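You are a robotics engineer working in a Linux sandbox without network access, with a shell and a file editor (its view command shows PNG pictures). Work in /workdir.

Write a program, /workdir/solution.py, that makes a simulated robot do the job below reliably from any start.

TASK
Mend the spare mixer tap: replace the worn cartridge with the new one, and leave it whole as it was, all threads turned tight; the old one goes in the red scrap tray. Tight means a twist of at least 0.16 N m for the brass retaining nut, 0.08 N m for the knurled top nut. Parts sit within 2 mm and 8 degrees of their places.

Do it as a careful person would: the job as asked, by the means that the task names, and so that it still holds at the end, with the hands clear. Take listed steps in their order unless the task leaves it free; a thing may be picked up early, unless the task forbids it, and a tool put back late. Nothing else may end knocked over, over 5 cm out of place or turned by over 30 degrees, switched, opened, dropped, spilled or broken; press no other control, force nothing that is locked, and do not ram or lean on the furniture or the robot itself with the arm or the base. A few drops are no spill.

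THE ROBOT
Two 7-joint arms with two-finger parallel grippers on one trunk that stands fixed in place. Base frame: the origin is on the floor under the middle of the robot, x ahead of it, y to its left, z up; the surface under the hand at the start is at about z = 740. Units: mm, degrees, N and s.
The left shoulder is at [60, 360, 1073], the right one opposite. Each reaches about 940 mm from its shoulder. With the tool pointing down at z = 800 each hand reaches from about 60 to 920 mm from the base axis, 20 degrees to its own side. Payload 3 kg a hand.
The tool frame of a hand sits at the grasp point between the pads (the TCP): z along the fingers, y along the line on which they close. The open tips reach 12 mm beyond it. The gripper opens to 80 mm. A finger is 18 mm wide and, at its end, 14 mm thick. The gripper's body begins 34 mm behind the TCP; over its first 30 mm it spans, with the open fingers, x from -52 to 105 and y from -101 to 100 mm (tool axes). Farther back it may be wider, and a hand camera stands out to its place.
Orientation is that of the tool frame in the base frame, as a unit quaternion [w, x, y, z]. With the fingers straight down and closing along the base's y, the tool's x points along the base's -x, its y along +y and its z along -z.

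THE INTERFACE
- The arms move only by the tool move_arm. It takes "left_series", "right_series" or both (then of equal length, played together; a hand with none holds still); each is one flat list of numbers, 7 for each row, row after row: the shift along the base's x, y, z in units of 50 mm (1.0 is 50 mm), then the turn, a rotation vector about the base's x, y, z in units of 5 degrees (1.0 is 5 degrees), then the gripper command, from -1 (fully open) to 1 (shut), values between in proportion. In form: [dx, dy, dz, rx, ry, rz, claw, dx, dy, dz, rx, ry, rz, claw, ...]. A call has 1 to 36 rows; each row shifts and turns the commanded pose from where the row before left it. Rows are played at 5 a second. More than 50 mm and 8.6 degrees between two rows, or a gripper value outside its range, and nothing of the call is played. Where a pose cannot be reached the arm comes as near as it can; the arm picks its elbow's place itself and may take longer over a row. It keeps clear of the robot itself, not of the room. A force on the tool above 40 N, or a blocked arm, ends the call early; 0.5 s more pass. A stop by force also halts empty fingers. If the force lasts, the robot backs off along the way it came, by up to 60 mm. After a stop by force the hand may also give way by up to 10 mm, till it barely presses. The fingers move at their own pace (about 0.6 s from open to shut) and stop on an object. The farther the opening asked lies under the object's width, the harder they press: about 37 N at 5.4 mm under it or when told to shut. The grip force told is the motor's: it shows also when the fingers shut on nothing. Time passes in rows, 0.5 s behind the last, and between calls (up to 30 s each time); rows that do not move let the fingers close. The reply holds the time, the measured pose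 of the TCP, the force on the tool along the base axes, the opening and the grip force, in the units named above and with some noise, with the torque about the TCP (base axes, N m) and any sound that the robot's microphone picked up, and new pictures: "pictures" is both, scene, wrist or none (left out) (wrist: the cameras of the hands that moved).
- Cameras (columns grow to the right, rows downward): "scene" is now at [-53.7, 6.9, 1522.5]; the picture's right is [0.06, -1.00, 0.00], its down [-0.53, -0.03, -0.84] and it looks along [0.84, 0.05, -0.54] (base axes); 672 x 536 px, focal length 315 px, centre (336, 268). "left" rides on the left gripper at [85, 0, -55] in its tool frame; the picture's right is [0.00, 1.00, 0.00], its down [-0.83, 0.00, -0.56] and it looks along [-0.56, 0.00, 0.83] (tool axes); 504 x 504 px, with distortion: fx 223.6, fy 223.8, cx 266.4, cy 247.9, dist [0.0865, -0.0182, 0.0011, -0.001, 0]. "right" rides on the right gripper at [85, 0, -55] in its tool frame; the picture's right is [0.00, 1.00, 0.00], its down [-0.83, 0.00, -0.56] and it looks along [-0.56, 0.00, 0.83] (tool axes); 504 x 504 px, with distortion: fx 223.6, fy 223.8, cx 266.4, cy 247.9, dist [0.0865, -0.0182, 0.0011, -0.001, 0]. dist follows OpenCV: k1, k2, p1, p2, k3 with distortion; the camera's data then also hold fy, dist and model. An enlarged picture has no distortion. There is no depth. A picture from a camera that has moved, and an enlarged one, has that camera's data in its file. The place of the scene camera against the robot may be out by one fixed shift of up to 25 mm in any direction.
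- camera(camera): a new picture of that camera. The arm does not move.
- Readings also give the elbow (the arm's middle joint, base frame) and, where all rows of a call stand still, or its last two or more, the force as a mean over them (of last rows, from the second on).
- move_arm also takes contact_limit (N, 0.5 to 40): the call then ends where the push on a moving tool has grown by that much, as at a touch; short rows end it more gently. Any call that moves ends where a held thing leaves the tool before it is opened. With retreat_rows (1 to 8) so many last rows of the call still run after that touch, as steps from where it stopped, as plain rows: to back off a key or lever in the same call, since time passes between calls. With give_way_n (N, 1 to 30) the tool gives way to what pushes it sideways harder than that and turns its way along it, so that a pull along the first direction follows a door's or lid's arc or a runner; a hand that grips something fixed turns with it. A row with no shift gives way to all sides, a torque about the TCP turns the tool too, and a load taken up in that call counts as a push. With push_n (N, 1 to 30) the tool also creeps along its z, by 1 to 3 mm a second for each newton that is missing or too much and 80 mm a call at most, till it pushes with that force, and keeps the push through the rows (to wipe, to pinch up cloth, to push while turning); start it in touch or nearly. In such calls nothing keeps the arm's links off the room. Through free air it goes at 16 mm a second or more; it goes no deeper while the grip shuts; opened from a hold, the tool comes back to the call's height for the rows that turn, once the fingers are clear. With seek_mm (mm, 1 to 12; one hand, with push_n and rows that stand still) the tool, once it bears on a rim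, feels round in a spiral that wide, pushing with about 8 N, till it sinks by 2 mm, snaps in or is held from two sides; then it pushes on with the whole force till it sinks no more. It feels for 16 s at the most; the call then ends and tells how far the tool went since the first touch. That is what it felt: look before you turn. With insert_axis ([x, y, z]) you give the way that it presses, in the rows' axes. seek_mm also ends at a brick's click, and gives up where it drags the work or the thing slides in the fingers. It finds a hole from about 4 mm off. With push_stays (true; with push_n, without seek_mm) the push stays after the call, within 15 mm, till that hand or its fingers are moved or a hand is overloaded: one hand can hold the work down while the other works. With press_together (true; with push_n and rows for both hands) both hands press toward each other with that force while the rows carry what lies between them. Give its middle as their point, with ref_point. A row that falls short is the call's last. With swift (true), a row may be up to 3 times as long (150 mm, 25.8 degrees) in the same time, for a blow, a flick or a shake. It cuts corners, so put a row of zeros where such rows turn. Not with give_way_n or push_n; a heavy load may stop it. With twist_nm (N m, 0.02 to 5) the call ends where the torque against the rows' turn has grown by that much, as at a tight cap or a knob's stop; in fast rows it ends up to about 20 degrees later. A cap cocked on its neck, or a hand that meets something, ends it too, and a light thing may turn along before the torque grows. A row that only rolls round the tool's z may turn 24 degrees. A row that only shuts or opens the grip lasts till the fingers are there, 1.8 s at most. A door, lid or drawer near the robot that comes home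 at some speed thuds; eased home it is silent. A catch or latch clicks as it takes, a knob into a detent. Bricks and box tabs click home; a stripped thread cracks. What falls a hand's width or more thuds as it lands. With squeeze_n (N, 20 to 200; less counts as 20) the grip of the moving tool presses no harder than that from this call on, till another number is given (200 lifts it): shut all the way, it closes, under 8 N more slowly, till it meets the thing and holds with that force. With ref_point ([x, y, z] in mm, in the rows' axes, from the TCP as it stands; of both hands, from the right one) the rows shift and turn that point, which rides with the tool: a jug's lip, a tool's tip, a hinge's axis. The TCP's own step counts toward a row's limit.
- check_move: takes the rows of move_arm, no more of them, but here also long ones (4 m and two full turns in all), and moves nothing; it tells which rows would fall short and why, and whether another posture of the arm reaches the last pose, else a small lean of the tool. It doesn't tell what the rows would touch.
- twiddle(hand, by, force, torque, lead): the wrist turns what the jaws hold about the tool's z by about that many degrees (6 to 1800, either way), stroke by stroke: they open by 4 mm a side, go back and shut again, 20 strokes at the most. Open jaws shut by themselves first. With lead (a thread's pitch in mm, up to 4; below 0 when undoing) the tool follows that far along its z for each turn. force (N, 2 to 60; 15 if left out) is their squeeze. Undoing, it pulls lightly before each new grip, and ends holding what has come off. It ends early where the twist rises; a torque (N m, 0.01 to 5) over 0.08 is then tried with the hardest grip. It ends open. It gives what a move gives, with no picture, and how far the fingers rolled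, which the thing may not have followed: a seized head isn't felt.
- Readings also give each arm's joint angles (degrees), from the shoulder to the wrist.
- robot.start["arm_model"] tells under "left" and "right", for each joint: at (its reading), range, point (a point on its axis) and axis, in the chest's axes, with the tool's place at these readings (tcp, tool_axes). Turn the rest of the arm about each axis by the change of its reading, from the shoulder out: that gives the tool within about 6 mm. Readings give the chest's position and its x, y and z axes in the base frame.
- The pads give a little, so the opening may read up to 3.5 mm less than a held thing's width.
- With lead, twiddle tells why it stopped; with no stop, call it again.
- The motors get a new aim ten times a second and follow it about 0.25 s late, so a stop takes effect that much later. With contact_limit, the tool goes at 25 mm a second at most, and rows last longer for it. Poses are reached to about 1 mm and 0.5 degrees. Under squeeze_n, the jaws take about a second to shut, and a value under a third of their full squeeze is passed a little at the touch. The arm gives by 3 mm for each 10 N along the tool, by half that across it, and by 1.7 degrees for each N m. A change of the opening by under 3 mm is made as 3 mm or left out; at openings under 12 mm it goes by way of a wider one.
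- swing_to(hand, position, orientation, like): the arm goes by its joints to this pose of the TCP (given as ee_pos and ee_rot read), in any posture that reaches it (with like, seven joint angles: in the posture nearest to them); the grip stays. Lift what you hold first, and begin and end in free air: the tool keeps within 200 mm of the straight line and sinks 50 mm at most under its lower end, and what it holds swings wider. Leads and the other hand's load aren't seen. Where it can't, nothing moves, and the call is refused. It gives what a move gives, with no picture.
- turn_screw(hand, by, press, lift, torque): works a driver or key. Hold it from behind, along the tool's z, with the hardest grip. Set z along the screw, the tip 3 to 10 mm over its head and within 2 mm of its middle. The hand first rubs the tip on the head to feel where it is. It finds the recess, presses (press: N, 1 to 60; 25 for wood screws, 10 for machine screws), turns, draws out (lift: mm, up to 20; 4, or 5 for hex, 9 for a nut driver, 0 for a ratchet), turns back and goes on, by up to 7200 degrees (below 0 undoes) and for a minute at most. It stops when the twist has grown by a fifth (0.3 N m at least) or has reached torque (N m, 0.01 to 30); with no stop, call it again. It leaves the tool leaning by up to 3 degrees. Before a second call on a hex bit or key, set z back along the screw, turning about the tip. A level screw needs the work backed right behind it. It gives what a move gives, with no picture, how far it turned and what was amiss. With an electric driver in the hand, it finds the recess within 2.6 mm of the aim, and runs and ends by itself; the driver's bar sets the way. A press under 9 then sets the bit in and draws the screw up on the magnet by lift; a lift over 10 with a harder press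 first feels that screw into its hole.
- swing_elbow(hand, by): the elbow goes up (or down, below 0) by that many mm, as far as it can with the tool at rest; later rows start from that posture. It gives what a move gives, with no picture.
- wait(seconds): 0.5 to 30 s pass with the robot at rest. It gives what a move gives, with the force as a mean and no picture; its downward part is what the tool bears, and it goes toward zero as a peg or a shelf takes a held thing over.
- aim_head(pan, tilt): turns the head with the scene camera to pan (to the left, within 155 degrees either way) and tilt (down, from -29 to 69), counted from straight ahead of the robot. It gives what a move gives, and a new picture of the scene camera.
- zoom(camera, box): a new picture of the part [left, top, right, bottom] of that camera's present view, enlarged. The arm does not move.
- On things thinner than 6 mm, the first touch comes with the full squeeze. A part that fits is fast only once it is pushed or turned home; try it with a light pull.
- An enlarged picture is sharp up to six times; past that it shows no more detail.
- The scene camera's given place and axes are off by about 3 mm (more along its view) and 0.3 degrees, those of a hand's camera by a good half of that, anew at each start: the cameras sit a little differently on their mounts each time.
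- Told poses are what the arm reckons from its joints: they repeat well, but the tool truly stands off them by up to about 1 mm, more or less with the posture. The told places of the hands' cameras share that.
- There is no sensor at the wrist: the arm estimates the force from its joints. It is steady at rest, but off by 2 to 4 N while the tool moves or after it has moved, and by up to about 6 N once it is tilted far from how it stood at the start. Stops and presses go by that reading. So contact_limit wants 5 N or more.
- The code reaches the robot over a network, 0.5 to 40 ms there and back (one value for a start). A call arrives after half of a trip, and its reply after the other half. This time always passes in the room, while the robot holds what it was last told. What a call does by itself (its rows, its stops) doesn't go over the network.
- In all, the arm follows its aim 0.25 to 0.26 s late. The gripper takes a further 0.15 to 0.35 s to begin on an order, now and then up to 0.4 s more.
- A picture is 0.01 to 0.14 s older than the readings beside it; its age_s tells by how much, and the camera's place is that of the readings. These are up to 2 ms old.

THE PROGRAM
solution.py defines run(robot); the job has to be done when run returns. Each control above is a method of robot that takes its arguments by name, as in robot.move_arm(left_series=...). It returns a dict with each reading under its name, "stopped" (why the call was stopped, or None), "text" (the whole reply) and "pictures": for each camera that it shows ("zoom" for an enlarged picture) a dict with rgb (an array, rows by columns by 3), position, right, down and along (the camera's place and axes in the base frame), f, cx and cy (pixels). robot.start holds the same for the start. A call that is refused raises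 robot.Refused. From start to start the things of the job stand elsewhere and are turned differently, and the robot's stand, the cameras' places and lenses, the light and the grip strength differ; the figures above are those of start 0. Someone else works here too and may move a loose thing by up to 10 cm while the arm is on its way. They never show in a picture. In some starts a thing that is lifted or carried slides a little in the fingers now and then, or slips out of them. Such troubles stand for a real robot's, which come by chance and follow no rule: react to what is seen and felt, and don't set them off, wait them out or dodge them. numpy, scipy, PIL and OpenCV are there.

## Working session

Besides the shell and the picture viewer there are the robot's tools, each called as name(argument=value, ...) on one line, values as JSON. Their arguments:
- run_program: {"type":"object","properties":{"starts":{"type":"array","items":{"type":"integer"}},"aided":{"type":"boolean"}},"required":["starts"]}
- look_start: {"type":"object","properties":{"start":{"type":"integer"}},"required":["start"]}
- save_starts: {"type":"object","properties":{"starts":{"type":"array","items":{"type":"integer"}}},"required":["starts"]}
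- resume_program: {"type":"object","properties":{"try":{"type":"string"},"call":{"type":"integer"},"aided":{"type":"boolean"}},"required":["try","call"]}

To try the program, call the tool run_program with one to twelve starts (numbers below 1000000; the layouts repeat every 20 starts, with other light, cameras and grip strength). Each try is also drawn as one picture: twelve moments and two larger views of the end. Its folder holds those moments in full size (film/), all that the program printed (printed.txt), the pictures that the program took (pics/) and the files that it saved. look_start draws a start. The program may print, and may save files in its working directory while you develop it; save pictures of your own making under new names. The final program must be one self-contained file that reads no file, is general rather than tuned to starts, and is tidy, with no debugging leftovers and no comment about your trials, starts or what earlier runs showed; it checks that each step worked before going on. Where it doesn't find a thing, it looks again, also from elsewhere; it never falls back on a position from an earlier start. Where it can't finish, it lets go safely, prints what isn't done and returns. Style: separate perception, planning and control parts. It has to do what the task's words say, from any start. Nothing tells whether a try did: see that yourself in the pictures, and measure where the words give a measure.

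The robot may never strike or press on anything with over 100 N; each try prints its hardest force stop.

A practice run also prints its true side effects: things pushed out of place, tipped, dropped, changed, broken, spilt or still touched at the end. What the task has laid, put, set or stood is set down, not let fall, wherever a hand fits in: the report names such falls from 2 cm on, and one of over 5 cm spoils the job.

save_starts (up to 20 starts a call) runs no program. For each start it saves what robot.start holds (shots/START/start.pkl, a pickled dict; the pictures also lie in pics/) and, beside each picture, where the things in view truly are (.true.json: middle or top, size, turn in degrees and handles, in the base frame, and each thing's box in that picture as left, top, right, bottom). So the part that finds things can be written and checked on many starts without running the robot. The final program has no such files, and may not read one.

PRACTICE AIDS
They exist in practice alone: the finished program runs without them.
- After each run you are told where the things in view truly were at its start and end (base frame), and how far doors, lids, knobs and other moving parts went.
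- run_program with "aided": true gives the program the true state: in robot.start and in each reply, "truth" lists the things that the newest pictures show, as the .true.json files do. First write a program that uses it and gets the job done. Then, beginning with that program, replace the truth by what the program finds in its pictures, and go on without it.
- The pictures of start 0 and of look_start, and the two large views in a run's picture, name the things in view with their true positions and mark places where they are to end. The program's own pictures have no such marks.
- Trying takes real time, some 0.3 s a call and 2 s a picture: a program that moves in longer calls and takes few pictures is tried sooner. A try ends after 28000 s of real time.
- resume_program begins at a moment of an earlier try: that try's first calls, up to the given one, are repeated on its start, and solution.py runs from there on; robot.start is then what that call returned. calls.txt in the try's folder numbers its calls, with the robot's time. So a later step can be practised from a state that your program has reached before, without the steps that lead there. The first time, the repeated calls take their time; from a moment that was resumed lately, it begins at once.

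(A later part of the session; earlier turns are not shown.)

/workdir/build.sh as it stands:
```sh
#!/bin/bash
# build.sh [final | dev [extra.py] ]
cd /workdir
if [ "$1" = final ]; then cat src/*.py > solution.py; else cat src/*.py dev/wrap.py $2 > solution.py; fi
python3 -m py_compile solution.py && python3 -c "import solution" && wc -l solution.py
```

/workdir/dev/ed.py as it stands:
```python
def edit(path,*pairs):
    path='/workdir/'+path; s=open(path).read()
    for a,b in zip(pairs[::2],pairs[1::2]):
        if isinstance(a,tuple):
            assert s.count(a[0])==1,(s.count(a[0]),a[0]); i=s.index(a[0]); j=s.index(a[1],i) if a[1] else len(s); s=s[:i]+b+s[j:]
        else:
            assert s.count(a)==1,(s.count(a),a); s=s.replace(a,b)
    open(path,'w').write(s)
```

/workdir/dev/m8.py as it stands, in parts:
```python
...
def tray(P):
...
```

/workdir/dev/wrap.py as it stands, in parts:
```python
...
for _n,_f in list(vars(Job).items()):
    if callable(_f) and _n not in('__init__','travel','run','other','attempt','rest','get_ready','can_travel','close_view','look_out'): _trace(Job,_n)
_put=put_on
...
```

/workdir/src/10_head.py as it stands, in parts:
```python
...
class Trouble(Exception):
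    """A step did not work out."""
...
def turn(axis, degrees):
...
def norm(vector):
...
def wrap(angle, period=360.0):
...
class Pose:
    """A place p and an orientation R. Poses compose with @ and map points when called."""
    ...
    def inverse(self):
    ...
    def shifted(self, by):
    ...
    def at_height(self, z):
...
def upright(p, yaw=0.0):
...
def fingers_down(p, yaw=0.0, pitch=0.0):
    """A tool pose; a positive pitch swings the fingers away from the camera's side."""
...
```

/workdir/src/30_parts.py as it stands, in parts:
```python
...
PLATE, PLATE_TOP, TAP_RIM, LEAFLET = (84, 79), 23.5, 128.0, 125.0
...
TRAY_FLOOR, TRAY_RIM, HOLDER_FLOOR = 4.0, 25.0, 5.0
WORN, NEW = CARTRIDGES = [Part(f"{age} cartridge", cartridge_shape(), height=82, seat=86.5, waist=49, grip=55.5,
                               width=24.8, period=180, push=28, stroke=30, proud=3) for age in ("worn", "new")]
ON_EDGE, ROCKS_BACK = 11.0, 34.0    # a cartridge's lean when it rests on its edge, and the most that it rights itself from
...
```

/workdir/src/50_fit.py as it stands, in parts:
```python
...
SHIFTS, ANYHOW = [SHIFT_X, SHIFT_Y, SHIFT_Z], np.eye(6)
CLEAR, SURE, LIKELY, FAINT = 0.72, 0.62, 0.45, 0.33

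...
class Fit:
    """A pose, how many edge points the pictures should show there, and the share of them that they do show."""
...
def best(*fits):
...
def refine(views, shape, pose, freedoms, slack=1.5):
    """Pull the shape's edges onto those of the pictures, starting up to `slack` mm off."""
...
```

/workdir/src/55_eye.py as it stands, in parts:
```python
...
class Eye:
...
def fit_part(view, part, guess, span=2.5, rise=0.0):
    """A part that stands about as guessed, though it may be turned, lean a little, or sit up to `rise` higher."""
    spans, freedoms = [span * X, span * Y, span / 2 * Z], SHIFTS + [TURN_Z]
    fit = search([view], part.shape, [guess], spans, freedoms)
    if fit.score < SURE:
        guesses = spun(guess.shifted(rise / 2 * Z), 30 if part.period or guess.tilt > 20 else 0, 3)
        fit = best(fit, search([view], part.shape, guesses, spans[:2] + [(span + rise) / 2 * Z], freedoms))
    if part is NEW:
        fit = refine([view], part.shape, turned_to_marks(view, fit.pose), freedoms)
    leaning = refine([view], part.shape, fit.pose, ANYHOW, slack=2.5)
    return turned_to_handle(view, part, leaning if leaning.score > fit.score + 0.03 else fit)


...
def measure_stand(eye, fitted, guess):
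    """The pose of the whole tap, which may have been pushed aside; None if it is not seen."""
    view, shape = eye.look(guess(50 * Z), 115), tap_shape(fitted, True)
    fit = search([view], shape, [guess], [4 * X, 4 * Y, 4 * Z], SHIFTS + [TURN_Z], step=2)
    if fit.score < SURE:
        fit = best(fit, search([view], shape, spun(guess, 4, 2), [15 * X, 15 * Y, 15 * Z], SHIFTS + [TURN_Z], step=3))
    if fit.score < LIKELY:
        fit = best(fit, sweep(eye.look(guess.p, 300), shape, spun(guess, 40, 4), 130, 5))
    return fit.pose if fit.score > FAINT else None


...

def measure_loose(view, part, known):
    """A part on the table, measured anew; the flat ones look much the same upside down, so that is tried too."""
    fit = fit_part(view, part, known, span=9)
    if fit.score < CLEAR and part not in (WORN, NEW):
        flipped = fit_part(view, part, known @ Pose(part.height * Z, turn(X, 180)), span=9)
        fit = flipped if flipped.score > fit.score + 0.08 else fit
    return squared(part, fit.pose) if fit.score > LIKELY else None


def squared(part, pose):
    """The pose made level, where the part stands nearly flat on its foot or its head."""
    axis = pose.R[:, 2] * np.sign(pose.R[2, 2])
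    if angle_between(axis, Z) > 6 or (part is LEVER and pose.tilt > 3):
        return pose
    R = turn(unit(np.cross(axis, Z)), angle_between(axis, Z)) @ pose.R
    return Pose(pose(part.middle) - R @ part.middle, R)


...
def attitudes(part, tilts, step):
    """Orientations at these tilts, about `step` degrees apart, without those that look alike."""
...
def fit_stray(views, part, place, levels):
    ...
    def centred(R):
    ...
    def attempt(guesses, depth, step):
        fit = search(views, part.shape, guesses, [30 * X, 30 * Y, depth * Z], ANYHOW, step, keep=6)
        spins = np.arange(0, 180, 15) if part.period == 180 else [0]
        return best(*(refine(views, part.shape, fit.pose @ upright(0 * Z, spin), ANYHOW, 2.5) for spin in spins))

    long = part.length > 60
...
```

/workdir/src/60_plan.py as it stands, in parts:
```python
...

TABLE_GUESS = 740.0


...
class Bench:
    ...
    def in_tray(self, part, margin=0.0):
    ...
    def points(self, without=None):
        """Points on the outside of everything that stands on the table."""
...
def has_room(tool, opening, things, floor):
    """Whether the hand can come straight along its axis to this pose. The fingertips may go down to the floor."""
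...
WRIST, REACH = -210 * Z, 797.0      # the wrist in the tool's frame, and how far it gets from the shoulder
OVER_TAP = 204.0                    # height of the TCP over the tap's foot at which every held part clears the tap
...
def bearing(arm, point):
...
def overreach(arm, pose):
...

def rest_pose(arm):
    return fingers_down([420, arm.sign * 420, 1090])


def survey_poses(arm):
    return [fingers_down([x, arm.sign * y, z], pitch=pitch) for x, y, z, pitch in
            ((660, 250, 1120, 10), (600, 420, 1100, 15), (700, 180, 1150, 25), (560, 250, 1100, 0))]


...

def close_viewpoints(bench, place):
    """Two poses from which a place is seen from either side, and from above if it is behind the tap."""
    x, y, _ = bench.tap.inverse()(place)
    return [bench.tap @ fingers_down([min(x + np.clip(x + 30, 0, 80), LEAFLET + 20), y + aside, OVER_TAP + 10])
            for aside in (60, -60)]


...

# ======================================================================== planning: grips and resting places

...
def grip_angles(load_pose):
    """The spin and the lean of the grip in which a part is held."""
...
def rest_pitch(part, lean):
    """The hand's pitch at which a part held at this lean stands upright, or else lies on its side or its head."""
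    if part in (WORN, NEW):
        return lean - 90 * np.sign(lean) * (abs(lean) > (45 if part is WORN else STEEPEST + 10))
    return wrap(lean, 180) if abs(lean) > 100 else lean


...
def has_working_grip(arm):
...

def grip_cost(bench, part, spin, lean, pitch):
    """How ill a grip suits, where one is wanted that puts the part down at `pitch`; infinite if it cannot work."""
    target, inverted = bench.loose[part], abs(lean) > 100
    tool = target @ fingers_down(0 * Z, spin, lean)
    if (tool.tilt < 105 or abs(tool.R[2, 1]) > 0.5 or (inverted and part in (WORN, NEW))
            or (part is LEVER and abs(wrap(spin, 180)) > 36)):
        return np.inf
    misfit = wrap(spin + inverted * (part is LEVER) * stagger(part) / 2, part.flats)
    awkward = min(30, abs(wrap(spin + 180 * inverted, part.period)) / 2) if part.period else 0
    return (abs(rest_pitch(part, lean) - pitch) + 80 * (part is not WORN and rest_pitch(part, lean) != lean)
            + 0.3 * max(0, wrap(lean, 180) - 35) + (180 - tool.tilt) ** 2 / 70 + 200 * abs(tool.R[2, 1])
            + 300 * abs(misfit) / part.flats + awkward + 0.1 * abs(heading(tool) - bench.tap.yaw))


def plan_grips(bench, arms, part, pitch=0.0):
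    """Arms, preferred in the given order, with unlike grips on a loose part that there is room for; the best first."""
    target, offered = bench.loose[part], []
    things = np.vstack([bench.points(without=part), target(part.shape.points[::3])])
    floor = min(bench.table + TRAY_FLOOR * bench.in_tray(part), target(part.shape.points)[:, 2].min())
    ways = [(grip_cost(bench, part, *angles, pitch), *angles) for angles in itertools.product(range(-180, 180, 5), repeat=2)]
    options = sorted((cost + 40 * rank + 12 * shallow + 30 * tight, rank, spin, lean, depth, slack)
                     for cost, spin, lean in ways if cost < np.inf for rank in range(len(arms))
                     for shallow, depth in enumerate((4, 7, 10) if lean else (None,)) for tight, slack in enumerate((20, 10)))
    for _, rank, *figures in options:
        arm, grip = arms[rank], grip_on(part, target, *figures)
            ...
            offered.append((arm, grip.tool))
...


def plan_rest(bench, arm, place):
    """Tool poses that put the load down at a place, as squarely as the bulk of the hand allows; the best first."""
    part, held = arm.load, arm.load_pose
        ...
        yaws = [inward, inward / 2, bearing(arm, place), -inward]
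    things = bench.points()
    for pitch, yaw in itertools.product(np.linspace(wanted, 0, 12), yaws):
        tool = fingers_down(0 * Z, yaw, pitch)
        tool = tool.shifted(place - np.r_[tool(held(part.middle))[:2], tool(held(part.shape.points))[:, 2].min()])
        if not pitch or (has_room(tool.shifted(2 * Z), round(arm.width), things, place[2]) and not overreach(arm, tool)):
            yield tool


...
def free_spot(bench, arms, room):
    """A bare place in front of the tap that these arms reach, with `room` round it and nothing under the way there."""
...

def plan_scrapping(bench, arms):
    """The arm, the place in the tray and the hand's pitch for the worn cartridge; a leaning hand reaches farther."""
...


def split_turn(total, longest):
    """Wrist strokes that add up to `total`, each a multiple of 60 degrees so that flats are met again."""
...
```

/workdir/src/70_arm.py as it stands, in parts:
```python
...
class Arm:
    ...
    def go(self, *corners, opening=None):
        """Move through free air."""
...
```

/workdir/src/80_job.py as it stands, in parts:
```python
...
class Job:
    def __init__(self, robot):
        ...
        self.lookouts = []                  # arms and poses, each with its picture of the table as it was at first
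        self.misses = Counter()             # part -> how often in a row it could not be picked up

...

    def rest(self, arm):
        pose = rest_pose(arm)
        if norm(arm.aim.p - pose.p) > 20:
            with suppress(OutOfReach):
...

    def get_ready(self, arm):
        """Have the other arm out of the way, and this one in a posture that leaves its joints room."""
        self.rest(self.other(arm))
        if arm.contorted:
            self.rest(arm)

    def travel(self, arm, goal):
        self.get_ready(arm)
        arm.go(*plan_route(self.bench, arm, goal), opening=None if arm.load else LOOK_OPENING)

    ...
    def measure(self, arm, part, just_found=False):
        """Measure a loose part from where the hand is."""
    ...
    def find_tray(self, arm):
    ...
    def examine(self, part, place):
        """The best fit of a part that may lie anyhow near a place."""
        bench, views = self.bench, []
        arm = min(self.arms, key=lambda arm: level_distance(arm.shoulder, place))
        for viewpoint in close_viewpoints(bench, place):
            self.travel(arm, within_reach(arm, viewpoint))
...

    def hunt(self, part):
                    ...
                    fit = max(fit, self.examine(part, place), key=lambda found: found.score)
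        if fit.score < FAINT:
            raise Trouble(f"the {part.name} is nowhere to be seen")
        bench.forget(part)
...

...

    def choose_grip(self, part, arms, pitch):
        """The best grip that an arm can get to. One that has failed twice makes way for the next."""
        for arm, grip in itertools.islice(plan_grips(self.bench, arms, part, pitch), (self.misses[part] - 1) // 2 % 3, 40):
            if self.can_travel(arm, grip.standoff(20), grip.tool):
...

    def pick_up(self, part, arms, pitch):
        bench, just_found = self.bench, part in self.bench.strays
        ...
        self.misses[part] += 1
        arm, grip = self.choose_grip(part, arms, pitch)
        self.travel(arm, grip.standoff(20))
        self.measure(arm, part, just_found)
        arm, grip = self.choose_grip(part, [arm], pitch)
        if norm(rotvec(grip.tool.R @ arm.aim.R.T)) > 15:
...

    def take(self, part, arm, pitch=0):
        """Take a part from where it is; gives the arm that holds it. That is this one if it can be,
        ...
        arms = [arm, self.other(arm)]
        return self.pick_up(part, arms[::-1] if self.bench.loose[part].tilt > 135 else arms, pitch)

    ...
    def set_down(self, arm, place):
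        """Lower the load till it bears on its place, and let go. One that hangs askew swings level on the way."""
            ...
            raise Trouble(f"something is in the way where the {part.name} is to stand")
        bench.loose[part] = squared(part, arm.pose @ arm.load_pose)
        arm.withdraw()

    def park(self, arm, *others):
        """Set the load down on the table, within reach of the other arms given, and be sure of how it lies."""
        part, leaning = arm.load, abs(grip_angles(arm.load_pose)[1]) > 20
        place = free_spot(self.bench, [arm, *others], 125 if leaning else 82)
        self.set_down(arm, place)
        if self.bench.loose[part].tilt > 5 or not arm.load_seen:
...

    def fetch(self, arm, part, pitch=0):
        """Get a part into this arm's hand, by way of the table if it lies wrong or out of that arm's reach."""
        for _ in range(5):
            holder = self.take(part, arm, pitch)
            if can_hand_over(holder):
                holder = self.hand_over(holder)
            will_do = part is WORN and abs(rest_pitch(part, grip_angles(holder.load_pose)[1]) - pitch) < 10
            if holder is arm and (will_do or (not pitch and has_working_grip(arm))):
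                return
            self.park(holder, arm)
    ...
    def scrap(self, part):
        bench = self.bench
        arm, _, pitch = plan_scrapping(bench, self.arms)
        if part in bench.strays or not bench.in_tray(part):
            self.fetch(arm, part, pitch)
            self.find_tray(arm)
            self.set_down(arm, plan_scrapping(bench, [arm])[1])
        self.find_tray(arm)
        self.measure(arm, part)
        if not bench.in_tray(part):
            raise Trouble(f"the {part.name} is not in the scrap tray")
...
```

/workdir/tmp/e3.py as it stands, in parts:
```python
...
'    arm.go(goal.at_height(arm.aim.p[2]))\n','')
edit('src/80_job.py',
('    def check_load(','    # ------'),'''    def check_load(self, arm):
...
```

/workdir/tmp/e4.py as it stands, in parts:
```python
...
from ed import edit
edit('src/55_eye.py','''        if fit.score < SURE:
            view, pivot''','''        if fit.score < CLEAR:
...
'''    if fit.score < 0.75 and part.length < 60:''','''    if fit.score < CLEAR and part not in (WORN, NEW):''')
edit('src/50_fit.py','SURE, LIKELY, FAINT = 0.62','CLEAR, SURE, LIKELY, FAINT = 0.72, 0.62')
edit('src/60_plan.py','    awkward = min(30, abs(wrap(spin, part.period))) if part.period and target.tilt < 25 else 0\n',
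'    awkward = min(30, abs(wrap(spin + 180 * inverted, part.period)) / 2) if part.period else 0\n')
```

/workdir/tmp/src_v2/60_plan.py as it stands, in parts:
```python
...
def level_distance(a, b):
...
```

View /workdir/tmp/m.png

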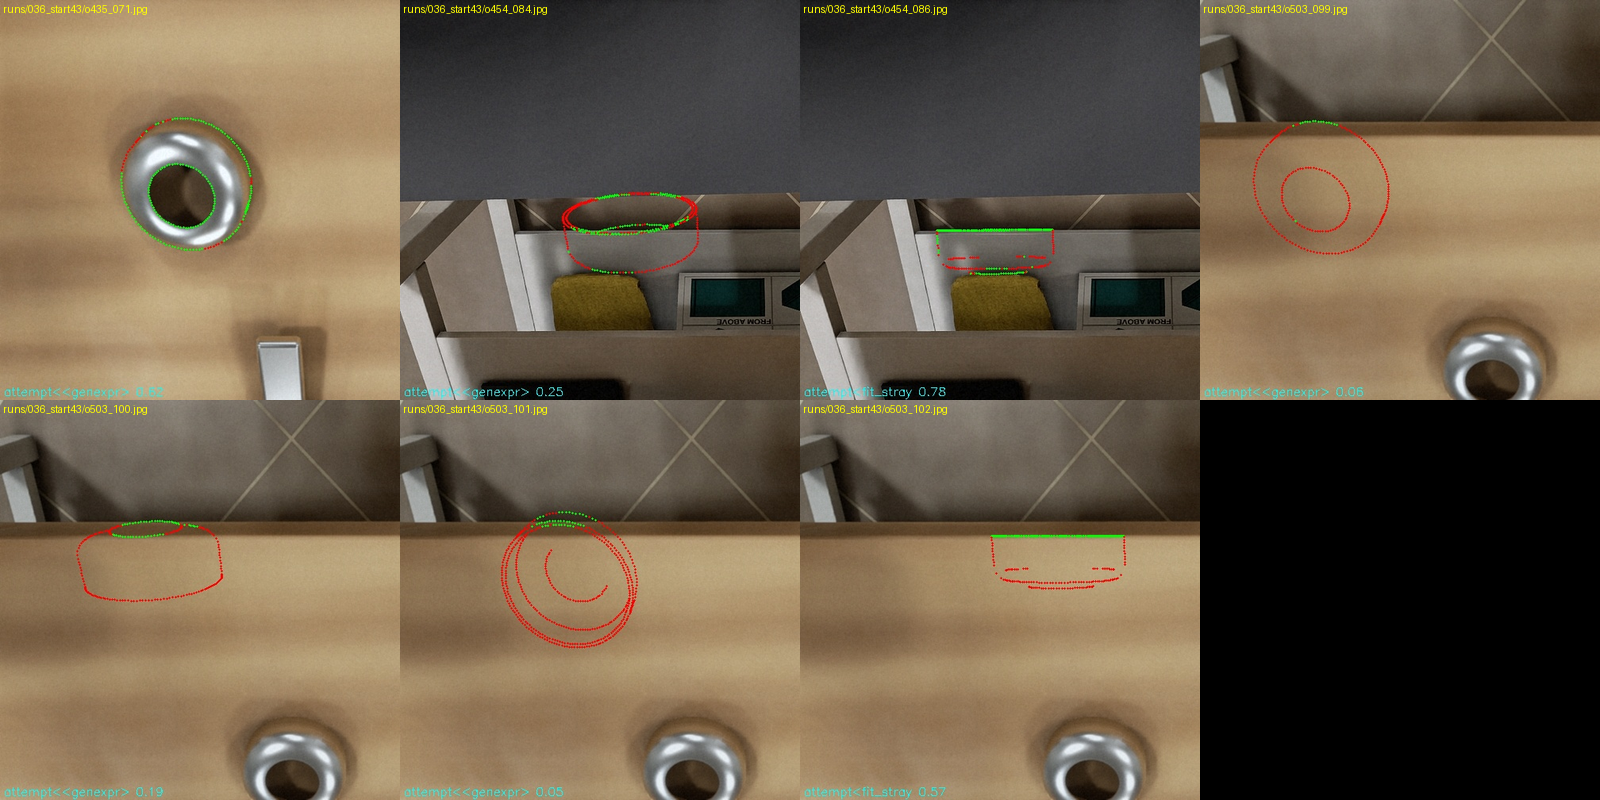

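```bash
cd /workdir && cat > dev/stats.py <<'EOF'
import re,sys,glob,numpy as np
for f in sorted(sum((glob.glob(f'runs/{r}_*/log.txt') for r in sys.argv[1:]),[])):
    T=None
    for l in open(f):
        if l.startswith('> hunt'): part=l[7:].strip(); k=0; T=None; print(); print(f[5:16],part[:10],end=' ')
        if l.startswith('   truth'):
            t=eval(l[9:]); T=np.array(t[0][0]) if t else None; print(t[0] if t else None,end=': ')
        m=re.match(r'   = examined \[.*?\] ([\d.]+) \[(.*?)\] .* (\d+)$',l)
        if m:
            p=np.array(m[2].split(),float); ok=T is not None and np.linalg.norm(p-T)<(48 if 'cart' in part or 'lever' in part else 15)
            print(f"{m[1]}{'*' if ok else ''}/{m[3]}",end=' ')
EOF
python3 dev/stats.py 036; echo; for s in 44 46 49; do echo == $s; grep -v '^  [0-9]\|^    #' runs/036_start$s/log.txt | cut -c1-150 | grep -A12 'DROP worn' | head -40; done
```

```text
036_start41 top nut None: 0.74/180 
036_start41 top nut ([566.0, 71.0, 747.0], -57.0, 180): 0.82*/180 
036_start41 lever ([564.0, 248.0, 752.0], -75.0, 0): 0.69*/0 
036_start41 worn cartr ([499.0, 59.0, 758.0], -83.0, 90): 0.65*/91 
036_start43 dome cover ([397.0, 410.0, 752.0], -71.0, 180): 0.81*/180 
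036_start43 brass nut ([605.0, 352.0, 751.0], -76.0, 0): 0.87*/0 
036_start43 brass nut ([607.0, 353.0, 751.0], -76.0, 0): 0.86*/0 
036_start43 dome cover ([397.0, 395.0, 752.0], -72.0, 180): 0.79*/180 
036_start43 dome cover ([396.0, 40.0, 752.0], -85.0, 0): 0.61*/0 0.34/88 0.52/71 0.76/69 
036_start43 dome cover ([396.0, 40.0, 752.0], -85.0, 0): 0.6*/0 0.68/76 
036_start43 dome cover ([399.0, 40.0, 752.0], -86.0, 0): 0.62*/0 
036_start44 dome cover ([672.0, 355.0, 751.0], 111.0, 180): 0.72*/180 
036_start44 worn cartr ([582.0, -115.0, 753.0], -95.0, 46): 0.2/145 0.44/165 0.27/173 0.39/134 0.06/137 0.27/156 0.36/162 0.09/143 
036_start45 top nut ([619.0, 241.0, 749.0], -88.0, 0): 0.83*/0 
036_start45 lever ([716.0, 3.0, 754.0], 35.0, 0): 0.71*/0 
036_start45 brass nut ([584.0, 32.0, 751.0], -89.0, 0): 0.88*/0 
036_start45 brass nut ([586.0, 32.0, 751.0], -89.0, 0): 0.87*/0 
036_start46 worn cartr ([763.0, 91.0, 888.0], -76.0, 52): 0.26/116 0.44/137 0.45/138 0.38/143 0.12/0 0.03/98 0.17/49 0.28/147 
036_start47 dome cover ([636.0, 155.0, 770.0], -91.0, 0): 0.69*/0 
036_start48 lever ([432.0, 2.0, 761.0], -89.0, 0): 0.58*/0 0.26/136 0.3/87 0.2/121 0.52*/0 0.19/11 0.0/75 0.14/12 
036_start48 dome cover ([512.0, 314.0, 758.0], -93.0, 0): 0.62*/0 0.48/46 0.25/80 0.56*/0 0.15/9 0.33/160 0.33/159 
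036_start48 brass nut ([493.0, -92.0, 758.0], -92.0, 0): 0.61*/0 0.31/89 0.29/109 0.41/132 0.88*/0 
036_start48 new cartri ([412.0, 173.0, 790.0], -93.0, 0): 0.7*/0 
036_start48 new cartri ([424.0, 208.0, 761.0], -99.0, 46): 0.27/145 0.0/90 0.0/164 0.0/152 0.0/153 0.0/150 0.0/148 
036_start48 new cartri ([521.0, 685.0, 745.0], -92.0, 71): 0.43*/70 0.0/154 0.0/91 0.0/99 0.0/147 0.0/161 0.0/152 0.0/148 
036_start48 new cartri ([516.0, 592.0, 767.0], 0.0, 90): 0.66*/91 
036_start49 top nut ([462.0, 217.0, 741.0], -13.0, 180): 0.7*/180 
036_start49 dome cover ([488.0, 50.0, 743.0], 44.0, 180): 0.81*/180 
036_start49 worn cartr ([715.0, 189.0, 761.0], -87.0, 0): 0.43/164 0.28/167 0.26/87 0.09/146 0.23/180 0.31/173 0.14/7 0.08/169 
036_start60 top nut ([703.0, 206.0, 755.0], 134.0, 180): 0.8*/180 
036_start60 lever ([630.0, 71.0, 756.0], 121.0, 175): 0.63*/171 
036_start60 worn cartr ([576.0, -153.0, 790.0], -93.0, 1): 0.67*/0 
036_start60 new cartri ([826.0, 250.0, 766.0], -8.0, 90): 0.62*/90 
036_start60 new cartri ([640.0, 378.0, 766.0], 89.0, 90): 0.65*/89 
036_start62 lever ([727.0, 0.0, 751.0], -39.0, 0): 0.65*/0 
036_start62 dome cover ([670.0, 296.0, 749.0], -92.0, 0): 0.63*/0 
036_start62 brass nut ([805.0, 231.0, 759.0], 61.0, 46): 0.84*/46 
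036_start62 worn cartr ([678.0, -53.0, 757.0], -93.0, 90): 0.61*/89 0.26/109 0.14/171 0.32*/87 0.31/151 0.39/151 0.22/90 
== 44
DROP worn cartridge [600.7 -83.1 866. ]
! set_down left  the worn cartridge slipped out of the fingers
> free_hands 
> hunt worn cartridge
   truth [([582.0, -115.0, 753.0], -95.0, 46)]
   = examined [ 414.54 -175.26  756.03] 0.2 [ 367.81 -148.47  750.52] yaw -29.4 tilt 35.1 145
   = examined [678.21 323.89 756.03] 0.44 [662.21 356.4  753.44] yaw -122.4 tilt 15.3 165
   = examined [ 710.19 -558.24  756.03] 0.27 [ 739.27 -560.76  819.31] yaw -68.6 tilt 6.7 173
   = examined [1011.86   63.47  756.03] 0.39 [968.22  99.9  768.06] yaw -74.0 tilt 46.1 134
   = examined [600.7  -83.1  776.03] 0.06 [611.62 -95.87 822.66] yaw -81.8 tilt 43.4 137
   = examined [610.51  20.89 776.03] 0.27 [603.3   24.91 777.83] yaw -169.3 tilt 23.8 156
   = examined [626.1  155.3  776.03] 0.36 [616.9  163.46 776.76] yaw -141.7 tilt 17.8 162
   = examined [818.29  75.1  776.03] 0.09 [815.12 107.66 765.45] yaw -146.7 tilt 37.3 143
== 46
DROP worn cartridge [743.6  64.3 942.6]
! set_down left  the worn cartridge slipped out of the fingers
> free_hands 
> hunt worn cartridge
   truth [([763.0, 91.0, 888.0], -76.0, 52)]
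   = examined [474.99 -17.8  754.29] 0.26 [475.58 -44.13 749.57] yaw 171.0 tilt 64.4 116
   = examined [937.97  36.81 754.29] 0.44 [889.68  64.88 785.9 ] yaw 58.6 tilt 43.2 137
   = examined [882.18  16.07 754.29] 0.45 [886.95  63.15 788.04] yaw -128.2 tilt 42.4 138
   = examined [889.64 227.56 754.29] 0.38 [891.51 274.73 765.33] yaw 146.8 tilt 36.6 143
   = examined [743.6   64.3  774.29] 0.12 [751.04  62.02 741.45] yaw 21.6 tilt 0.0 0
   = examined [752.5   30.03 774.29] 0.03 [736.48  27.56 748.39] yaw 99.5 tilt 82.3 98
   = examined [707.89  75.42 774.29] 0.17 [754.73  86.28 769.82] yaw -152.7 tilt 49.0 49
   = examined [797.88  74.65 774.29] 0.28 [803.71  87.2  790.79] yaw -154.2 tilt 32.7 147
== 49
DROP worn cartridge [700.9 171.5 937.8]
! find_tray left the worn cartridge slipped out of the fingers
> free_hands 
> hunt worn cartridge
   truth [([715.0, 189.0, 761.0], -87.0, 0)]
   = examined [702.91 127.82 748.68] 0.43 [705.12 105.86 747.43] yaw -102.9 tilt 16.5 164
   = examined [484.24  86.65 748.68] 0.28 [477.95  57.23 777.83] yaw 123.1 tilt 13.1 167
   = examined [617.19 964.81 748.68] 0.26 [ 612.28 1013.04  735.33] yaw -41.7 tilt 87.1 87
   = examined [533.84 187.21 748.68] 0.09 [550.16 221.92 808.59] yaw -95.2 tilt 33.6 146
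   = examined [700.9  171.6  768.68] 0.23 [679.47 198.01 846.29] yaw -2.5 tilt 0.0 180
   = examined [706.82 261.01 768.68] 0.31 [698.71 284.4  820.74] yaw -126.2 tilt 7.1 173
   = examined [658.36 302.26 768.68] 0.14 [692.55 312.79 749.03] yaw 6.3 tilt 7.3 7
   = examined [748.07 309.47 768.68] 0.08 [712.6  306.25 758.34] yaw 123.0 tilt 11.3 169
```

```bash
cd /workdir && cat > tmp/ed2.py <<'EOF'
import sys; sys.path.insert(0,'dev')
from ed import edit
edit('src/50_fit.py','CLEAR, SURE, LIKELY, FAINT = 0.72, 0.62, 0.45, 0.33','CLEAR, SURE, FAIR, LIKELY, FAINT = 0.72, 0.62, 0.55, 0.45, 0.33')
edit('src/55_eye.py',
 ('def measure_loose(','def squared('),
'''def measure_loose(view, part, known):
    """A part on the table, measured anew. A cartridge may have tipped off its pins onto its edge,
    and the flat parts look much the same upside down, so that is tried too."""
    fit = fit_part(view, part, known, span=9)
    tipped = [Pose(R=turn(Y, lean)) for lean in (ON_EDGE, -ON_EDGE)]
    for change in tipped if part in CARTRIDGES else [Pose(part.height * Z, turn(X, 180))]:
        if fit.score < CLEAR:
            other = fit_part(view, part, known @ change, span=9)
            fit = other if other.score > fit.score + 0.08 else fit
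    return squared(part, fit.pose) if fit.score > LIKELY else None


''',
 '''        return best(*(refine(views, part.shape, fit.pose @ upright(0 * Z, spin), ANYHOW, 2.5) for spin in spins))
''','''        fit = best(*(refine(views, part.shape, fit.pose @ upright(0 * Z, spin), ANYHOW, 2.5) for spin in spins))
        return fit if fit.pose(part.shape.points)[:, 2].min() > min(levels) - 7 else Fit(fit.pose, 0.0)
''',
 '''    if fit.score < SURE:
        leans = list(attitudes(part, range(15, 180, 15), 15))
        fit = best(fit, attempt([centred(R).shifted(z * Z) for R in leans for z in (-18, 18)], 16, 4))
    if part in (WORN, NEW) and''','''    if fit.score < SURE:
        leans = list(attitudes(part, range(15, 180, 15), 15))
        leaning = attempt([centred(R).shifted(z * Z) for R in leans for z in (-18, 18)], 16, 4)
        fit = best(fit, Fit(leaning.pose, 0.9 * leaning.score, leaning.count))
    if part in CARTRIDGES and''')
edit('src/60_plan.py',
 ('def rest_pose(','def survey_poses('),
'''def rest_pose(arm, *busy):
    """Where an idle hand waits; that is farther out while the other one is busy nearby."""
    pose = fingers_down([420, arm.sign * 420, 1090])
    return pose.shifted([-80, arm.sign * 280, 0]) if any(level_distance(pose.p, place) < 280 for place in busy) else pose


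''',
 ('def close_viewpoints(','# ======================================================================== planning: grips'),
'''def close_viewpoints(bench, place, variant):
    """Two poses from which a place is seen from either side, and from above if it is behind the tap."""
    x, y, z = bench.tap.inverse()(place)
    over = np.array([min(x + np.clip(x + 30, 0, 80), LEAFLET), y, max(OVER_TAP + 10, z + 100)])
    return [bench.tap @ fingers_down(over + side * (60 * Y + 20 * (-1) ** variant * X)) for side in (1, -1)]


def places_to_search(bench, sightings, last):
    """Where a lost part may lie: where the pictures have changed most, and then where they show little."""
    places, sightings = [], [s for s in sightings if bench.tap.inverse()(s[1])[0] > -TABLE_DEPTH]
    while sightings and len(places) < 4:
        groups = [[s for s in sightings if level_distance(s[1], place) < 45] for _, place in sightings]
        weights, members = zip(*max(groups, key=lambda group: sum(weight ** 2 for weight, _ in group)))
        places.append(np.average(members, 0, np.square(weights)))
        sightings = [s for s in sightings if not any(s[1] is member for member in members)]
    hidden = [last, bench.holder.p, *(pose.p for pose in bench.loose.values()), *bench.tap(45 * np.array([X, -X, Y, -Y]))]
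    hidden = [np.r_[place[:2], bench.table + 35] for place in hidden] + [bench.tap((TAP_RIM + 15) * Z)]
    return places + sorted(hidden, key=lambda place: level_distance(place, last))[:5]


''',
 'TABLE_GUESS = 740.0\n','TABLE_GUESS, TABLE_DEPTH = 740.0, 460.0     # its height before it is measured, and how far it reaches before the tap\n',
 '''    if part in (WORN, NEW):
        return lean''','''    if part in CARTRIDGES:
        return lean''',
 '''def grip_cost(bench, part, spin, lean, pitch):
    """How ill a grip suits, where one is wanted that puts the part down at `pitch`; infinite if it cannot work."""''',
 '''def grip_cost(bench, part, spin, lean):
    """How ill a grip suits; infinite if it cannot work."""''',
 '(inverted and part in (WORN, NEW))','(inverted and part in CARTRIDGES)',
 'abs(rest_pitch(part, lean) - pitch) + 80','abs(rest_pitch(part, lean)) + 80',
 'def plan_grips(bench, arms, part, pitch=0.0):','def plan_grips(bench, arms, part):',
 'grip_cost(bench, part, *angles, pitch)','grip_cost(bench, part, *angles)',
 '''    """Tool poses that put the load down at a place, as squarely as the bulk of the hand allows; the best first."""''',
 '''    """Tool poses that put the load down at a place, as squarely as the hand's bulk and the arm's reach allow."""''',
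 '''    things = bench.points()
    for pitch, yaw in itertools.product(np.linspace(wanted, 0, 12), yaws):''',
 '''    things, stretching = bench.points(), np.arange(4, ROCKS_BACK * (part in CARTRIDGES), 4)
    for pitch, yaw in itertools.product([*np.linspace(wanted, 0, 12), *stretching], yaws):''',
 '''        if not pitch or (has_room(tool.shifted(2 * Z), round(arm.width), things, place[2]) and not overreach(arm, tool)):
            yield tool
''','''        if not overreach(arm, tool) and (not pitch or has_room(tool.shifted(2 * Z), round(arm.width), things, place[2])):
            yield tool


def settled(part, pose, floor):
    """How a part comes to rest once it is let go."""
    rocks_back = part in CARTRIDGES and pose.tilt < ROCKS_BACK
    return upright(pose.p, pose.yaw).at_height(floor) if rocks_back else squared(part, pose)
''',
 ('def plan_scrapping(','def split_turn('),
'''def parking_place(bench, holder, arms):
    """Where a load is put down for the time being. The new cartridge, which tips easily, goes back into its tray."""
    if holder.load is NEW and all(level_distance(arm.shoulder, bench.holder.p) < REACH + 30 for arm in arms):
        return bench.holder.p
    return free_spot(bench, arms, 125 if abs(grip_angles(holder.load_pose)[1]) > 20 else 82)


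def scrap_place(bench, arm):
    return bench.tray(np.sign(bench.tray.inverse()(arm.shoulder)) * [38, 22, 0] + TRAY_FLOOR * Z)


def reaches_tray(bench, arm):
    place = scrap_place(bench, arm)
    return not overreach(arm, fingers_down(place + WORN.grip * Z, bearing(arm, place), ROCKS_BACK - 4))


''')
edit('src/80_job.py',
 '''    def rest(self, arm):
        pose = rest_pose(arm)
''','''    def rest(self, arm, *busy):
        pose = rest_pose(arm, self.other(arm).aim.p, *busy)
''',
 '''    def get_ready(self, arm):
        """Have the other arm out of the way, and this one in a posture that leaves its joints room."""
        self.rest(self.other(arm))
''','''    def get_ready(self, arm, goal):
        """Have the other arm out of the way, and this one in a posture that leaves its joints room."""
        self.rest(self.other(arm), goal.p)
''',
 '''        self.get_ready(arm)
        arm.go(''','''        self.get_ready(arm, goal)
        arm.go(''',
 '''        self.get_ready(arm)
        return arm.reaches''','''        self.get_ready(arm, goal)
        return arm.reaches''',
 'how often in a row it could not be picked up','how often in a row it could not be found or picked up',
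 'close_viewpoints(bench, place):','close_viewpoints(bench, place, self.misses[part]):',
 '''            if fit.score < SURE:
                with''','''            if fit.score < FAIR:
                with''',
 '''        if fit.score < FAINT:
            raise Trouble(f"the {part.name} is nowhere''','''        if fit.score < LIKELY:
            self.misses[part] += 1
            raise Trouble(f"the {part.name} is nowhere''',
 'def choose_grip(self, part, arms, pitch):','def choose_grip(self, part, arms):',
 'plan_grips(self.bench, arms, part, pitch)','plan_grips(self.bench, arms, part)',
 'def pick_up(self, part, arms, pitch):','def pick_up(self, part, arms):',
 'self.choose_grip(part, arms, pitch)','self.choose_grip(part, arms)',
 'self.choose_grip(part, [arm], pitch)','self.choose_grip(part, [arm])',
 'def take(self, part, arm, pitch=0):','def take(self, part, arm):',
 'tilt > 135 else arms, pitch)','tilt > 135 else arms)',
 '''        part, leaning = arm.load, abs(grip_angles(arm.load_pose)[1]) > 20
        place = free_spot(self.bench, [arm, *others], 125 if leaning else 82)
''','''        part, place = arm.load, parking_place(self.bench, arm, [arm, *others])
''',
 'bench.loose[part] = squared(part, arm.pose @ arm.load_pose)','bench.loose[part] = settled(part, arm.pose @ arm.load_pose, place[2])',
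 'def fetch(self, arm, part, pitch=0):','def fetch(self, arm, part):',
 'holder = self.take(part, arm, pitch)','holder = self.take(part, arm)',
 '''            will_do = part is WORN and abs(rest_pitch(part, grip_angles(holder.load_pose)[1]) - pitch) < 10
            if holder is arm and (will_do or (not pitch and has_working_grip(arm))):
''','''            if holder is arm and has_working_grip(arm):
''',
 '''        bench = self.bench
        arm, _, pitch = plan_scrapping(bench, self.arms)
        if part in bench.strays or not bench.in_tray(part):
            self.fetch(arm, part, pitch)
            self.find_tray(arm)
            self.set_down(arm, plan_scrapping(bench, [arm])[1])
        self.find_tray(arm)
        self.measure(arm, part)
''','''        bench, nearest = self.bench, self.nearest(self.bench.tray.p)
        if part in bench.strays or not bench.in_tray(part):
            arm = self.take(part, nearest)
            if not reaches_tray(bench, arm):
                self.park(arm, nearest)
                arm = self.take(part, nearest)
            self.find_tray(arm)
            self.set_down(arm, scrap_place(bench, arm))
        self.find_tray(nearest)
        self.measure(nearest, part)
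''',
 '''        bench, views = self.bench, []
        arm = min(self.arms, key=lambda arm: level_distance(arm.shoulder, place))
''','''        arm, bench, views = self.nearest(place), self.bench, []
''',
 '''    def rest(self, arm, *busy):
''','''    def nearest(self, place):
        return min(self.arms, key=lambda arm: level_distance(arm.shoulder, place))

    def rest(self, arm, *busy):
''')
EOF
python3 tmp/ed2.py && ./build.sh dev && grep -n 'WORN, NEW' src/*.py; cat dev/mock.py | head -120
```

```text
1929 solution.py
src/30_parts.py:122:WORN, NEW = CARTRIDGES = [Part(f"{age} cartridge", cartridge_shape(), height=82, seat=86.5, waist=49, grip=55.5,
"""crude offline stand-in for the robot: python3 dev/mock.py [slip: part nth-carry tilt dx dy heading]"""
import sys,os,glob,pickle,copy
os.makedirs('/workdir/tmp/mock',exist_ok=True); os.chdir('/workdir/tmp/mock'); os.system('rm -f *.jpg')
for f in sorted(glob.glob('/workdir/src/*.py'))+['/workdir/dev/wrap.py']: exec(compile(open(f).read(),f,'exec'))
class Mock:
    class Refused(Exception): pass
    def __init__(s,tap=(734,178,734.5,6.7),slip=None):
        s.start=pickle.load(open('/workdir/shots/1/start.pkl','rb')); s.slip=slip; s.carries=0; s.t=0; s.F=0; s.sunk=np.zeros(3)
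        s.tap=upright(tap[:3],tap[3]); s.tray=s.tap@upright([0,-295,0],90); s.hand={}; s.w={}; s.held={}; s.q7={}; s.mount={}
        for h in('left','right'):
            s.hand[h]=Pose(s.start[h+'_ee_pos'],Rotation.from_quat(np.roll(s.start[h+'_ee_rot'],-1)).as_matrix()); s.w[h]=80; s.held[h]=None; s.q7[h]=s.start[h+'_joint angles'][-1]
            l=s.start['pictures'][h]; s.mount[h]=s.hand[h].inverse()@Pose(l['position'],np.array([l[a] for a in('right','down','along')]).T)
        s.P={p:s.tap@Pose(p.seat*Z) for p in(WORN,BRASS_NUT,DOME,LEVER,TOP_NUT)}; s.P[NEW]=s.tap@upright([0,265,5],4); s.ang={BRASS_NUT:0,TOP_NUT:0}
    def reply(s,stopped=None,**k):
        r=dict(stopped=stopped,text=stopped or '',clock=round(s.t,1),**k)
        for h,p in s.hand.items():
            r.update({h+'_ee_pos':list(p.p),h+'_ee_rot':list(np.roll(Rotation.from_matrix(p.R).as_quat(),1)),h+'_width':round(s.w[h],1),h+'_joint angles':[0]*6+[round(s.q7[h],1)],h+'_ft_force':[0,0,s.F],h+'_torque':[0,0,0],h+'_grip_force':38})
        return r
    def check_move(s,**k): return dict(text='every row is in reach')
    def swing_to(s,hand,position,orientation,like): s.hand[hand]=fingers_down(position); s.q7[hand]=0; return s.reply()
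    def wait(s,seconds): s.t+=1; return s.reply()
    def twiddle(s,hand,by,**k):
        d=min(by,s.ang[TOP_NUT]); s.ang[TOP_NUT]-=d; s.held[hand]=None; s.w[hand]=36; s.P[TOP_NUT]=s.P[TOP_NUT].at_height(s.floor(TOP_NUT,s.P[TOP_NUT]))
        return s.reply('twist asked' if d<by else None,**{'fingers rolled':d})
    def ontap(s,q): return level_distance(q.p,s.tap.p)<3
    def floor(s,p,q):
        if s.ontap(q): return s.tap.p[2]+p.seat+s.ang.get(p,0)/360*p.pitch
        return s.tap.p[2]+(4 if level_distance(q.p,s.tray.p)<60 else 23.5 if (abs(s.tap.inverse()(q.p))[:2]<PLATE).all() else 0)
    def drop(s,p,q): s.P[p]=q.shifted((s.floor(p,q)-q(p.shape.points)[:,2].min())*Z)
    def move_arm(s,contact_limit=None,twist_nm=None,squeeze_n=None,**k):
        (key,rows),=k.items(); h=key.split('_')[0]; rows=np.reshape(rows,(-1,7)); assert 1<=len(rows)<=36; s.t+=.6
        sh=np.array([60,360 if h=='left' else -360,1073])
        for r in rows:
            a=s.hand[h]; d,w=r[:3]*50,r[3:6]*5; assert norm(d)<=50.01 and (norm(w)<8.61 or norm(np.cross(w,a.R[:,2]))<.3 and norm(w)<24.01 and norm(d)<1),(d,w)
            b=moved(a,np.r_[d,w]); s.t+=.2; az=lambda p:np.degrees(np.arctan2(*(p.p-sh)[1::-1]))
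            q7=s.q7[h]-.93*w@a.R[:,2]-(az(b)-az(a))
            if norm(b(WRIST)-sh)>810 or (b.tilt>170 and not -209<q7<125): r=s.reply(); r['text']=f'out of reach {q7:.0f}'; return r
            if b.tilt>178 and abs(b.yaw)<12 and abs(q7)<100 and norm(w)<8.6: q7=b.yaw-az(b)
            if s.held[h]:
                p,rel=s.held[h]; q=b@rel; low=q(p.shape.points)[:,2].min()-s.floor(p,q)
                if p.pitch and s.ontap(q) and (low<1.5 or s.ang[p]<360*p.turns):
                    n=min(360*p.turns,s.ang[p]+w[2])
                    if n<0 and p.period: assert twist_nm; return s.reply('torque asked')
                    if low>3 and n<360*p.turns: assert contact_limit; return s.reply('force asked')
                    s.ang[p]=max(n,0)
                    if abs(w[2])>1: q=q.at_height(s.floor(p,q)); s.held[h]=p,b.inverse()@q; low=0
                if low<-.6 and d[2]<0: return s.reply('force asked' if contact_limit else 'overload')
                s.P[p]=q
                if s.slip and p.name.startswith(s.slip[0]) and norm(d[:2])>10 and 100<level_distance(b.p,s.tap.p)<135 and s.carries>=0:
                    s.carries+=1
                    if s.carries>=s.slip[1]:
                        s.carries=-1; s.held[h]=None; s.w[h]=0; s.drop(p,Pose(s.tap([*s.slip[3:5],0]),turn(Z,s.slip[5])@turn(Y,s.slip[2]))); return s.reply('the held thing left the tool')
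            s.hand[h]=b; s.q7[h]=q7; want=(1-r[6])*40
            assert b(hand_points(s.w[h]))[:,2].min()>s.tap.p[2]-1,'hand in table'
            if s.held[h] and want>s.w[h]+1:
                p,_=s.held[h]; s.held[h]=None; q=s.P[p]
                if not any(x and x[0] is p for x in s.held.values()):
                    L('   ~ released',p.name,PS(q)); s.drop(p,upright(q.p,q.yaw) if q.tilt<40 else q)
            if not s.held[h]:
                was=s.w[h]; s.w[h]=want
                for p,q in sorted(s.P.items(),key=lambda x:x[0].width):
                    if norm(q(p.waist*Z)-b(6*Z))<9 and want<p.width<was: s.held[h]=p,b.inverse()@q; s.w[h]=p.width
        return s.reply()
    def zoom(s,camera,box):
        l=s.start['pictures'][camera]; cam=s.hand[camera]@s.mount[camera]; k=504/(box[2]-box[0])
        c=cv2.undistortPoints(np.array([[[(box[0]+box[2])/2,(box[1]+box[3])/2]]]),np.array([[l['f'],0,l['cx']],[0,l['f'],l['cy']],[0,0,1]]),np.array(l['dist'],float))[0,0]
        im=np.full((504,504,3),190,np.uint8); pic=dict(rgb=im,f=l['f']*k,cx=252-c[0]*l['f']*k,cy=252-c[1]*l['f']*k); v=View(pic,cam,Shape())
        for sh,q,col in((TRAY_SHAPE,s.tray,(200,30,30)),(NEW.shape,s.P[NEW],(60,90,230))):
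            if cam.inverse()(q(sh.points))[:,2].min()>10: cv2.fillConvexPoly(im,cv2.convexHull(v.project(q(sh.points)).astype(np.int32)),col)
        world=Shape().join(tap_shape({},True),s.tap).join(gripper_shape(s.w[camera]),s.hand[camera])
        for p,q in s.P.items(): world.join(p.shape,q)
        for sh,q in((world,Pose()),(TRAY_SHAPE,s.tray),(pads_shape(s.w[camera]),s.hand[camera])):
            P,T=v.outline(sh,q); e=1.6 if sh is TRAY_SHAPE else 1 if sh is world else .3
            for a,b in zip(v.project(q(P-T*e)),v.project(q(P+T*e))): cv2.line(im,tuple((a*16).astype(int)),tuple((b*16).astype(int)),(0,0,0),1,cv2.LINE_AA,4)
        return dict(pictures=dict(zoom=pic))
def _tensor(s):
    if s._tensor is None:
        g=cv2.GaussianBlur(s.rgb.max(2).clip(0,190).astype(np.float32),(0,0),1.2); xx,yy,xy=(cv2.Sobel(g,5,*o) for o in((2,0),(0,2),(1,1)))
        m=np.hypot(xx-yy,2*xy)+1e-6; s._tensor=np.dstack([(190-g)/35,(xx-yy)/m,2*xy/m]).astype(np.float32)
    return s._tensor
View.count=0; View.tensor=property(_tensor); turned_to_marks=lambda v,p:p
if __name__=='__main__':
    a=sys.argv[1:]; m=Mock(slip=(a[0],*map(float,a[1:])) if a else None,**({'tap':eval(os.environ['TAP'])} if 'TAP' in os.environ else {})); run(m)
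    print(m.t,m.ang.values()); [print(p.name,PS(m.tap.inverse()@q)) for p,q in m.P.items()]
```

```bash
cd /workdir && cat > tmp/ed3.py <<'EOF'
import sys; sys.path.insert(0,'dev')
from ed import edit
edit('src/60_plan.py',
 ('def parking_place(','def scrap_place('),
'''def parking_place(bench, arm, *others):
    """Where the load is put down for the time being. The new cartridge, which tips easily, goes back into its tray."""
    home, arms = bench.holder.p, [arm, *others]
    if (arm.load is NEW and all(level_distance(each.shoulder, home) < REACH + 30 for each in arms)
            and all(level_distance(place, home) > 30 for place in bench.taken)):
        return home
    return free_spot(bench, arms, 125 if abs(grip_angles(arm.load_pose)[1]) > 20 else 82)


''')
edit('src/80_job.py','parking_place(self.bench, arm, [arm, *others])','parking_place(self.bench, arm, *others)')
EOF
python3 tmp/ed3.py && ./build.sh dev && time TAP='(823,120,730,0)' python3 dev/mock.py; grep -v '^  [0-9]\|^    #' tmp/mock/log.txt | grep -A12 'scrap worn'
```

```text
1931 solution.py
Setback: the top nut does not go on
Setback: the top nut does not go on
Setback: the top nut does not go on
Setback: the top nut does not go on
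Setback: the top nut does not go on
Setback: the top nut does not go on
Setback: the top nut does not go on
Setback: the top nut does not go on
Setback: the top nut does not go on
Setback: the top nut does not go on
Setback: the top nut does not go on
Setback: the top nut does not go on
Setback: the top nut does not go on
Setback: the top nut does not go on
Not done: install the top nut.
862.4000000000426 dict_values([np.float64(2.7999999999999385), 1440])
worn cartridge [  -5.98 -267.77    4.  ] yaw -33.9 tilt 0.0
brass nut [  0.07  -0.01 122.31] yaw 2.8 tilt 0.0
dome cover [  0.07  -0.01 128.5 ] yaw 0.0 tilt 0.0
lever [  0.12  -0.01 147.  ] yaw 0.1 tilt 0.0
top nut [-199.82  119.97    0.  ] yaw 0.4 tilt 0.0
new cartridge [ 0.08 -0.   86.5 ] yaw -0.0 tilt 0.0
> scrap worn cartridge
> nearest 
> take_off worn cartridge
   = seat worn cartridge [-0.09  0.01 86.6 ] yaw 0.1 tilt 0.0 tap [823.01 119.99 729.98] yaw -0.0 tilt 0.0
> find_tray left
> set_down left 
   = held worn cartridge [-0.06 -0.   55.57] [ 0.   -0.02 -0.12]
   ~ released worn cartridge [ 817.02 -147.77  739.15] yaw -33.9 tilt 28.0
> find_tray right
> install new cartridge
> pick_up new cartridge 
   = grip left [823.26 385.15 790.06] yaw 4.9 tilt 0.0 spin, lean [0. 0.] open 44.8
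   = grip left [822.97 384.99 790.53] yaw 4.1 tilt 0.0 spin, lean [0. 0.] open 44.8
real	0m45.041s
user	0m47.269s
sys	0m0.188s
```

```bash
cd /workdir && python3 - <<'EOF'
import sys; sys.path.insert(0,'dev')
from ed import edit
edit('dev/mock.py',"if low<-.6 and d[2]<0: return","if low<-.6 and d[2]<0: s.hand[h]=b.shifted(-low*Z); s.P[p]=q.shifted(-low*Z); return")
edit('dev/wrap.py',"'close_view','look_out')","'close_view','look_out','nearest')")
EOF
./build.sh dev; (TAP='(823,120,730,0)' python3 dev/mock.py new 1 90 -150 150 30;  grep -v '^  [0-9]\|^    #' tmp/mock/log.txt | grep -A22 'install new' | head -40)
```

```text
1931 solution.py
Setback: the new cartridge slipped out of the fingers
The tap is mended, and the worn cartridge is in the scrap tray.
490.19999999999055 dict_values([np.float64(2.7999999999999776), np.float64(0.0)])
worn cartridge [  -5.98 -267.77    4.  ] yaw -33.9 tilt 0.0
brass nut [  0.07  -0.01 122.31] yaw 2.8 tilt 0.0
dome cover [  0.07  -0.01 128.5 ] yaw 0.0 tilt 0.0
lever [  0.13  -0.01 147.  ] yaw 0.1 tilt 0.0
top nut [  0.18  -0.03 161.  ] yaw -9.6 tilt 0.0
new cartridge [ 0.08 -0.01 86.5 ] yaw -0.0 tilt 0.0
> install new cartridge
> pick_up new cartridge 
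   = grip left [823.26 385.15 790.06] yaw 4.9 tilt 0.0 spin, lean [0. 0.] open 44.8
   = grip left [822.97 384.99 790.53] yaw 4.1 tilt 0.0 spin, lean [0. 0.] open 44.8
! find_tap  the new cartridge slipped out of the fingers
> free_hands 
> hunt new cartridge
   = examined [696.22 284.88 744.98] 0.93 [673.   269.99 747.47] yaw -150.0 tilt 89.8 90
> install new cartridge
> pick_up new cartridge 
   = grip left [717.62 295.84 750.67] yaw 30.0 tilt 39.9 spin, lean [-180.   50.] open 44.8
   = grip left [717.64 295.82 750.61] yaw 29.9 tilt 39.9 spin, lean [-180.   50.] open 44.8
> set_down left 
   = held new cartridge [37.6   0.02 35.43] [ -75.8     0.76 -162.1 ]
   ~ released new cartridge [823.23 385.11 730.02] yaw -43.5 tilt 0.1
> pick_up new cartridge 
   = grip left [823.26 385.15 790.06] yaw -43.8 tilt 0.0 spin, lean [-180.    0.] open 44.8
   = grip left [823.21 385.13 785.52] yaw -43.4 tilt 0.0 spin, lean [-180.    0.] open 44.8
   = held new cartridge [ 0.02  0.   55.5 ] [  0.01   0.   179.93]
   = put [0.   0.   0.08]
   ~ released new cartridge [823.08 119.99 816.5 ] yaw -0.0 tilt 0.0
   = seat new cartridge [-0.06  0.   86.65] yaw -179.9 tilt 0.0 tap [823.03 119.99 729.99] yaw -0.0 tilt 0.0
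> install brass nut
> pick_up brass nut 
   = grip left [623.02 135.08 748.82] yaw 0.0 tilt 0.0 spin, lean [-0.  0.] open 57.5
   = grip left [623.02 135.08 748.82] yaw 0.0 tilt 0.0 spin, lean [-0.  0.] open 57.5
   = held brass nut [ 0.   0.  19.5] [ 0.   -0.01  0.  ]
   = put [0.   0.   3.86]
   ~ released brass nut [823.07 119.99 856.8 ] yaw -0.0 tilt 0.0
   ~ released brass nut [823.05 120.01 856.37] yaw 89.7 tilt 0.0
   ~ released brass nut [823.03 119.98 855.37] yaw -152.4 tilt 0.0
```

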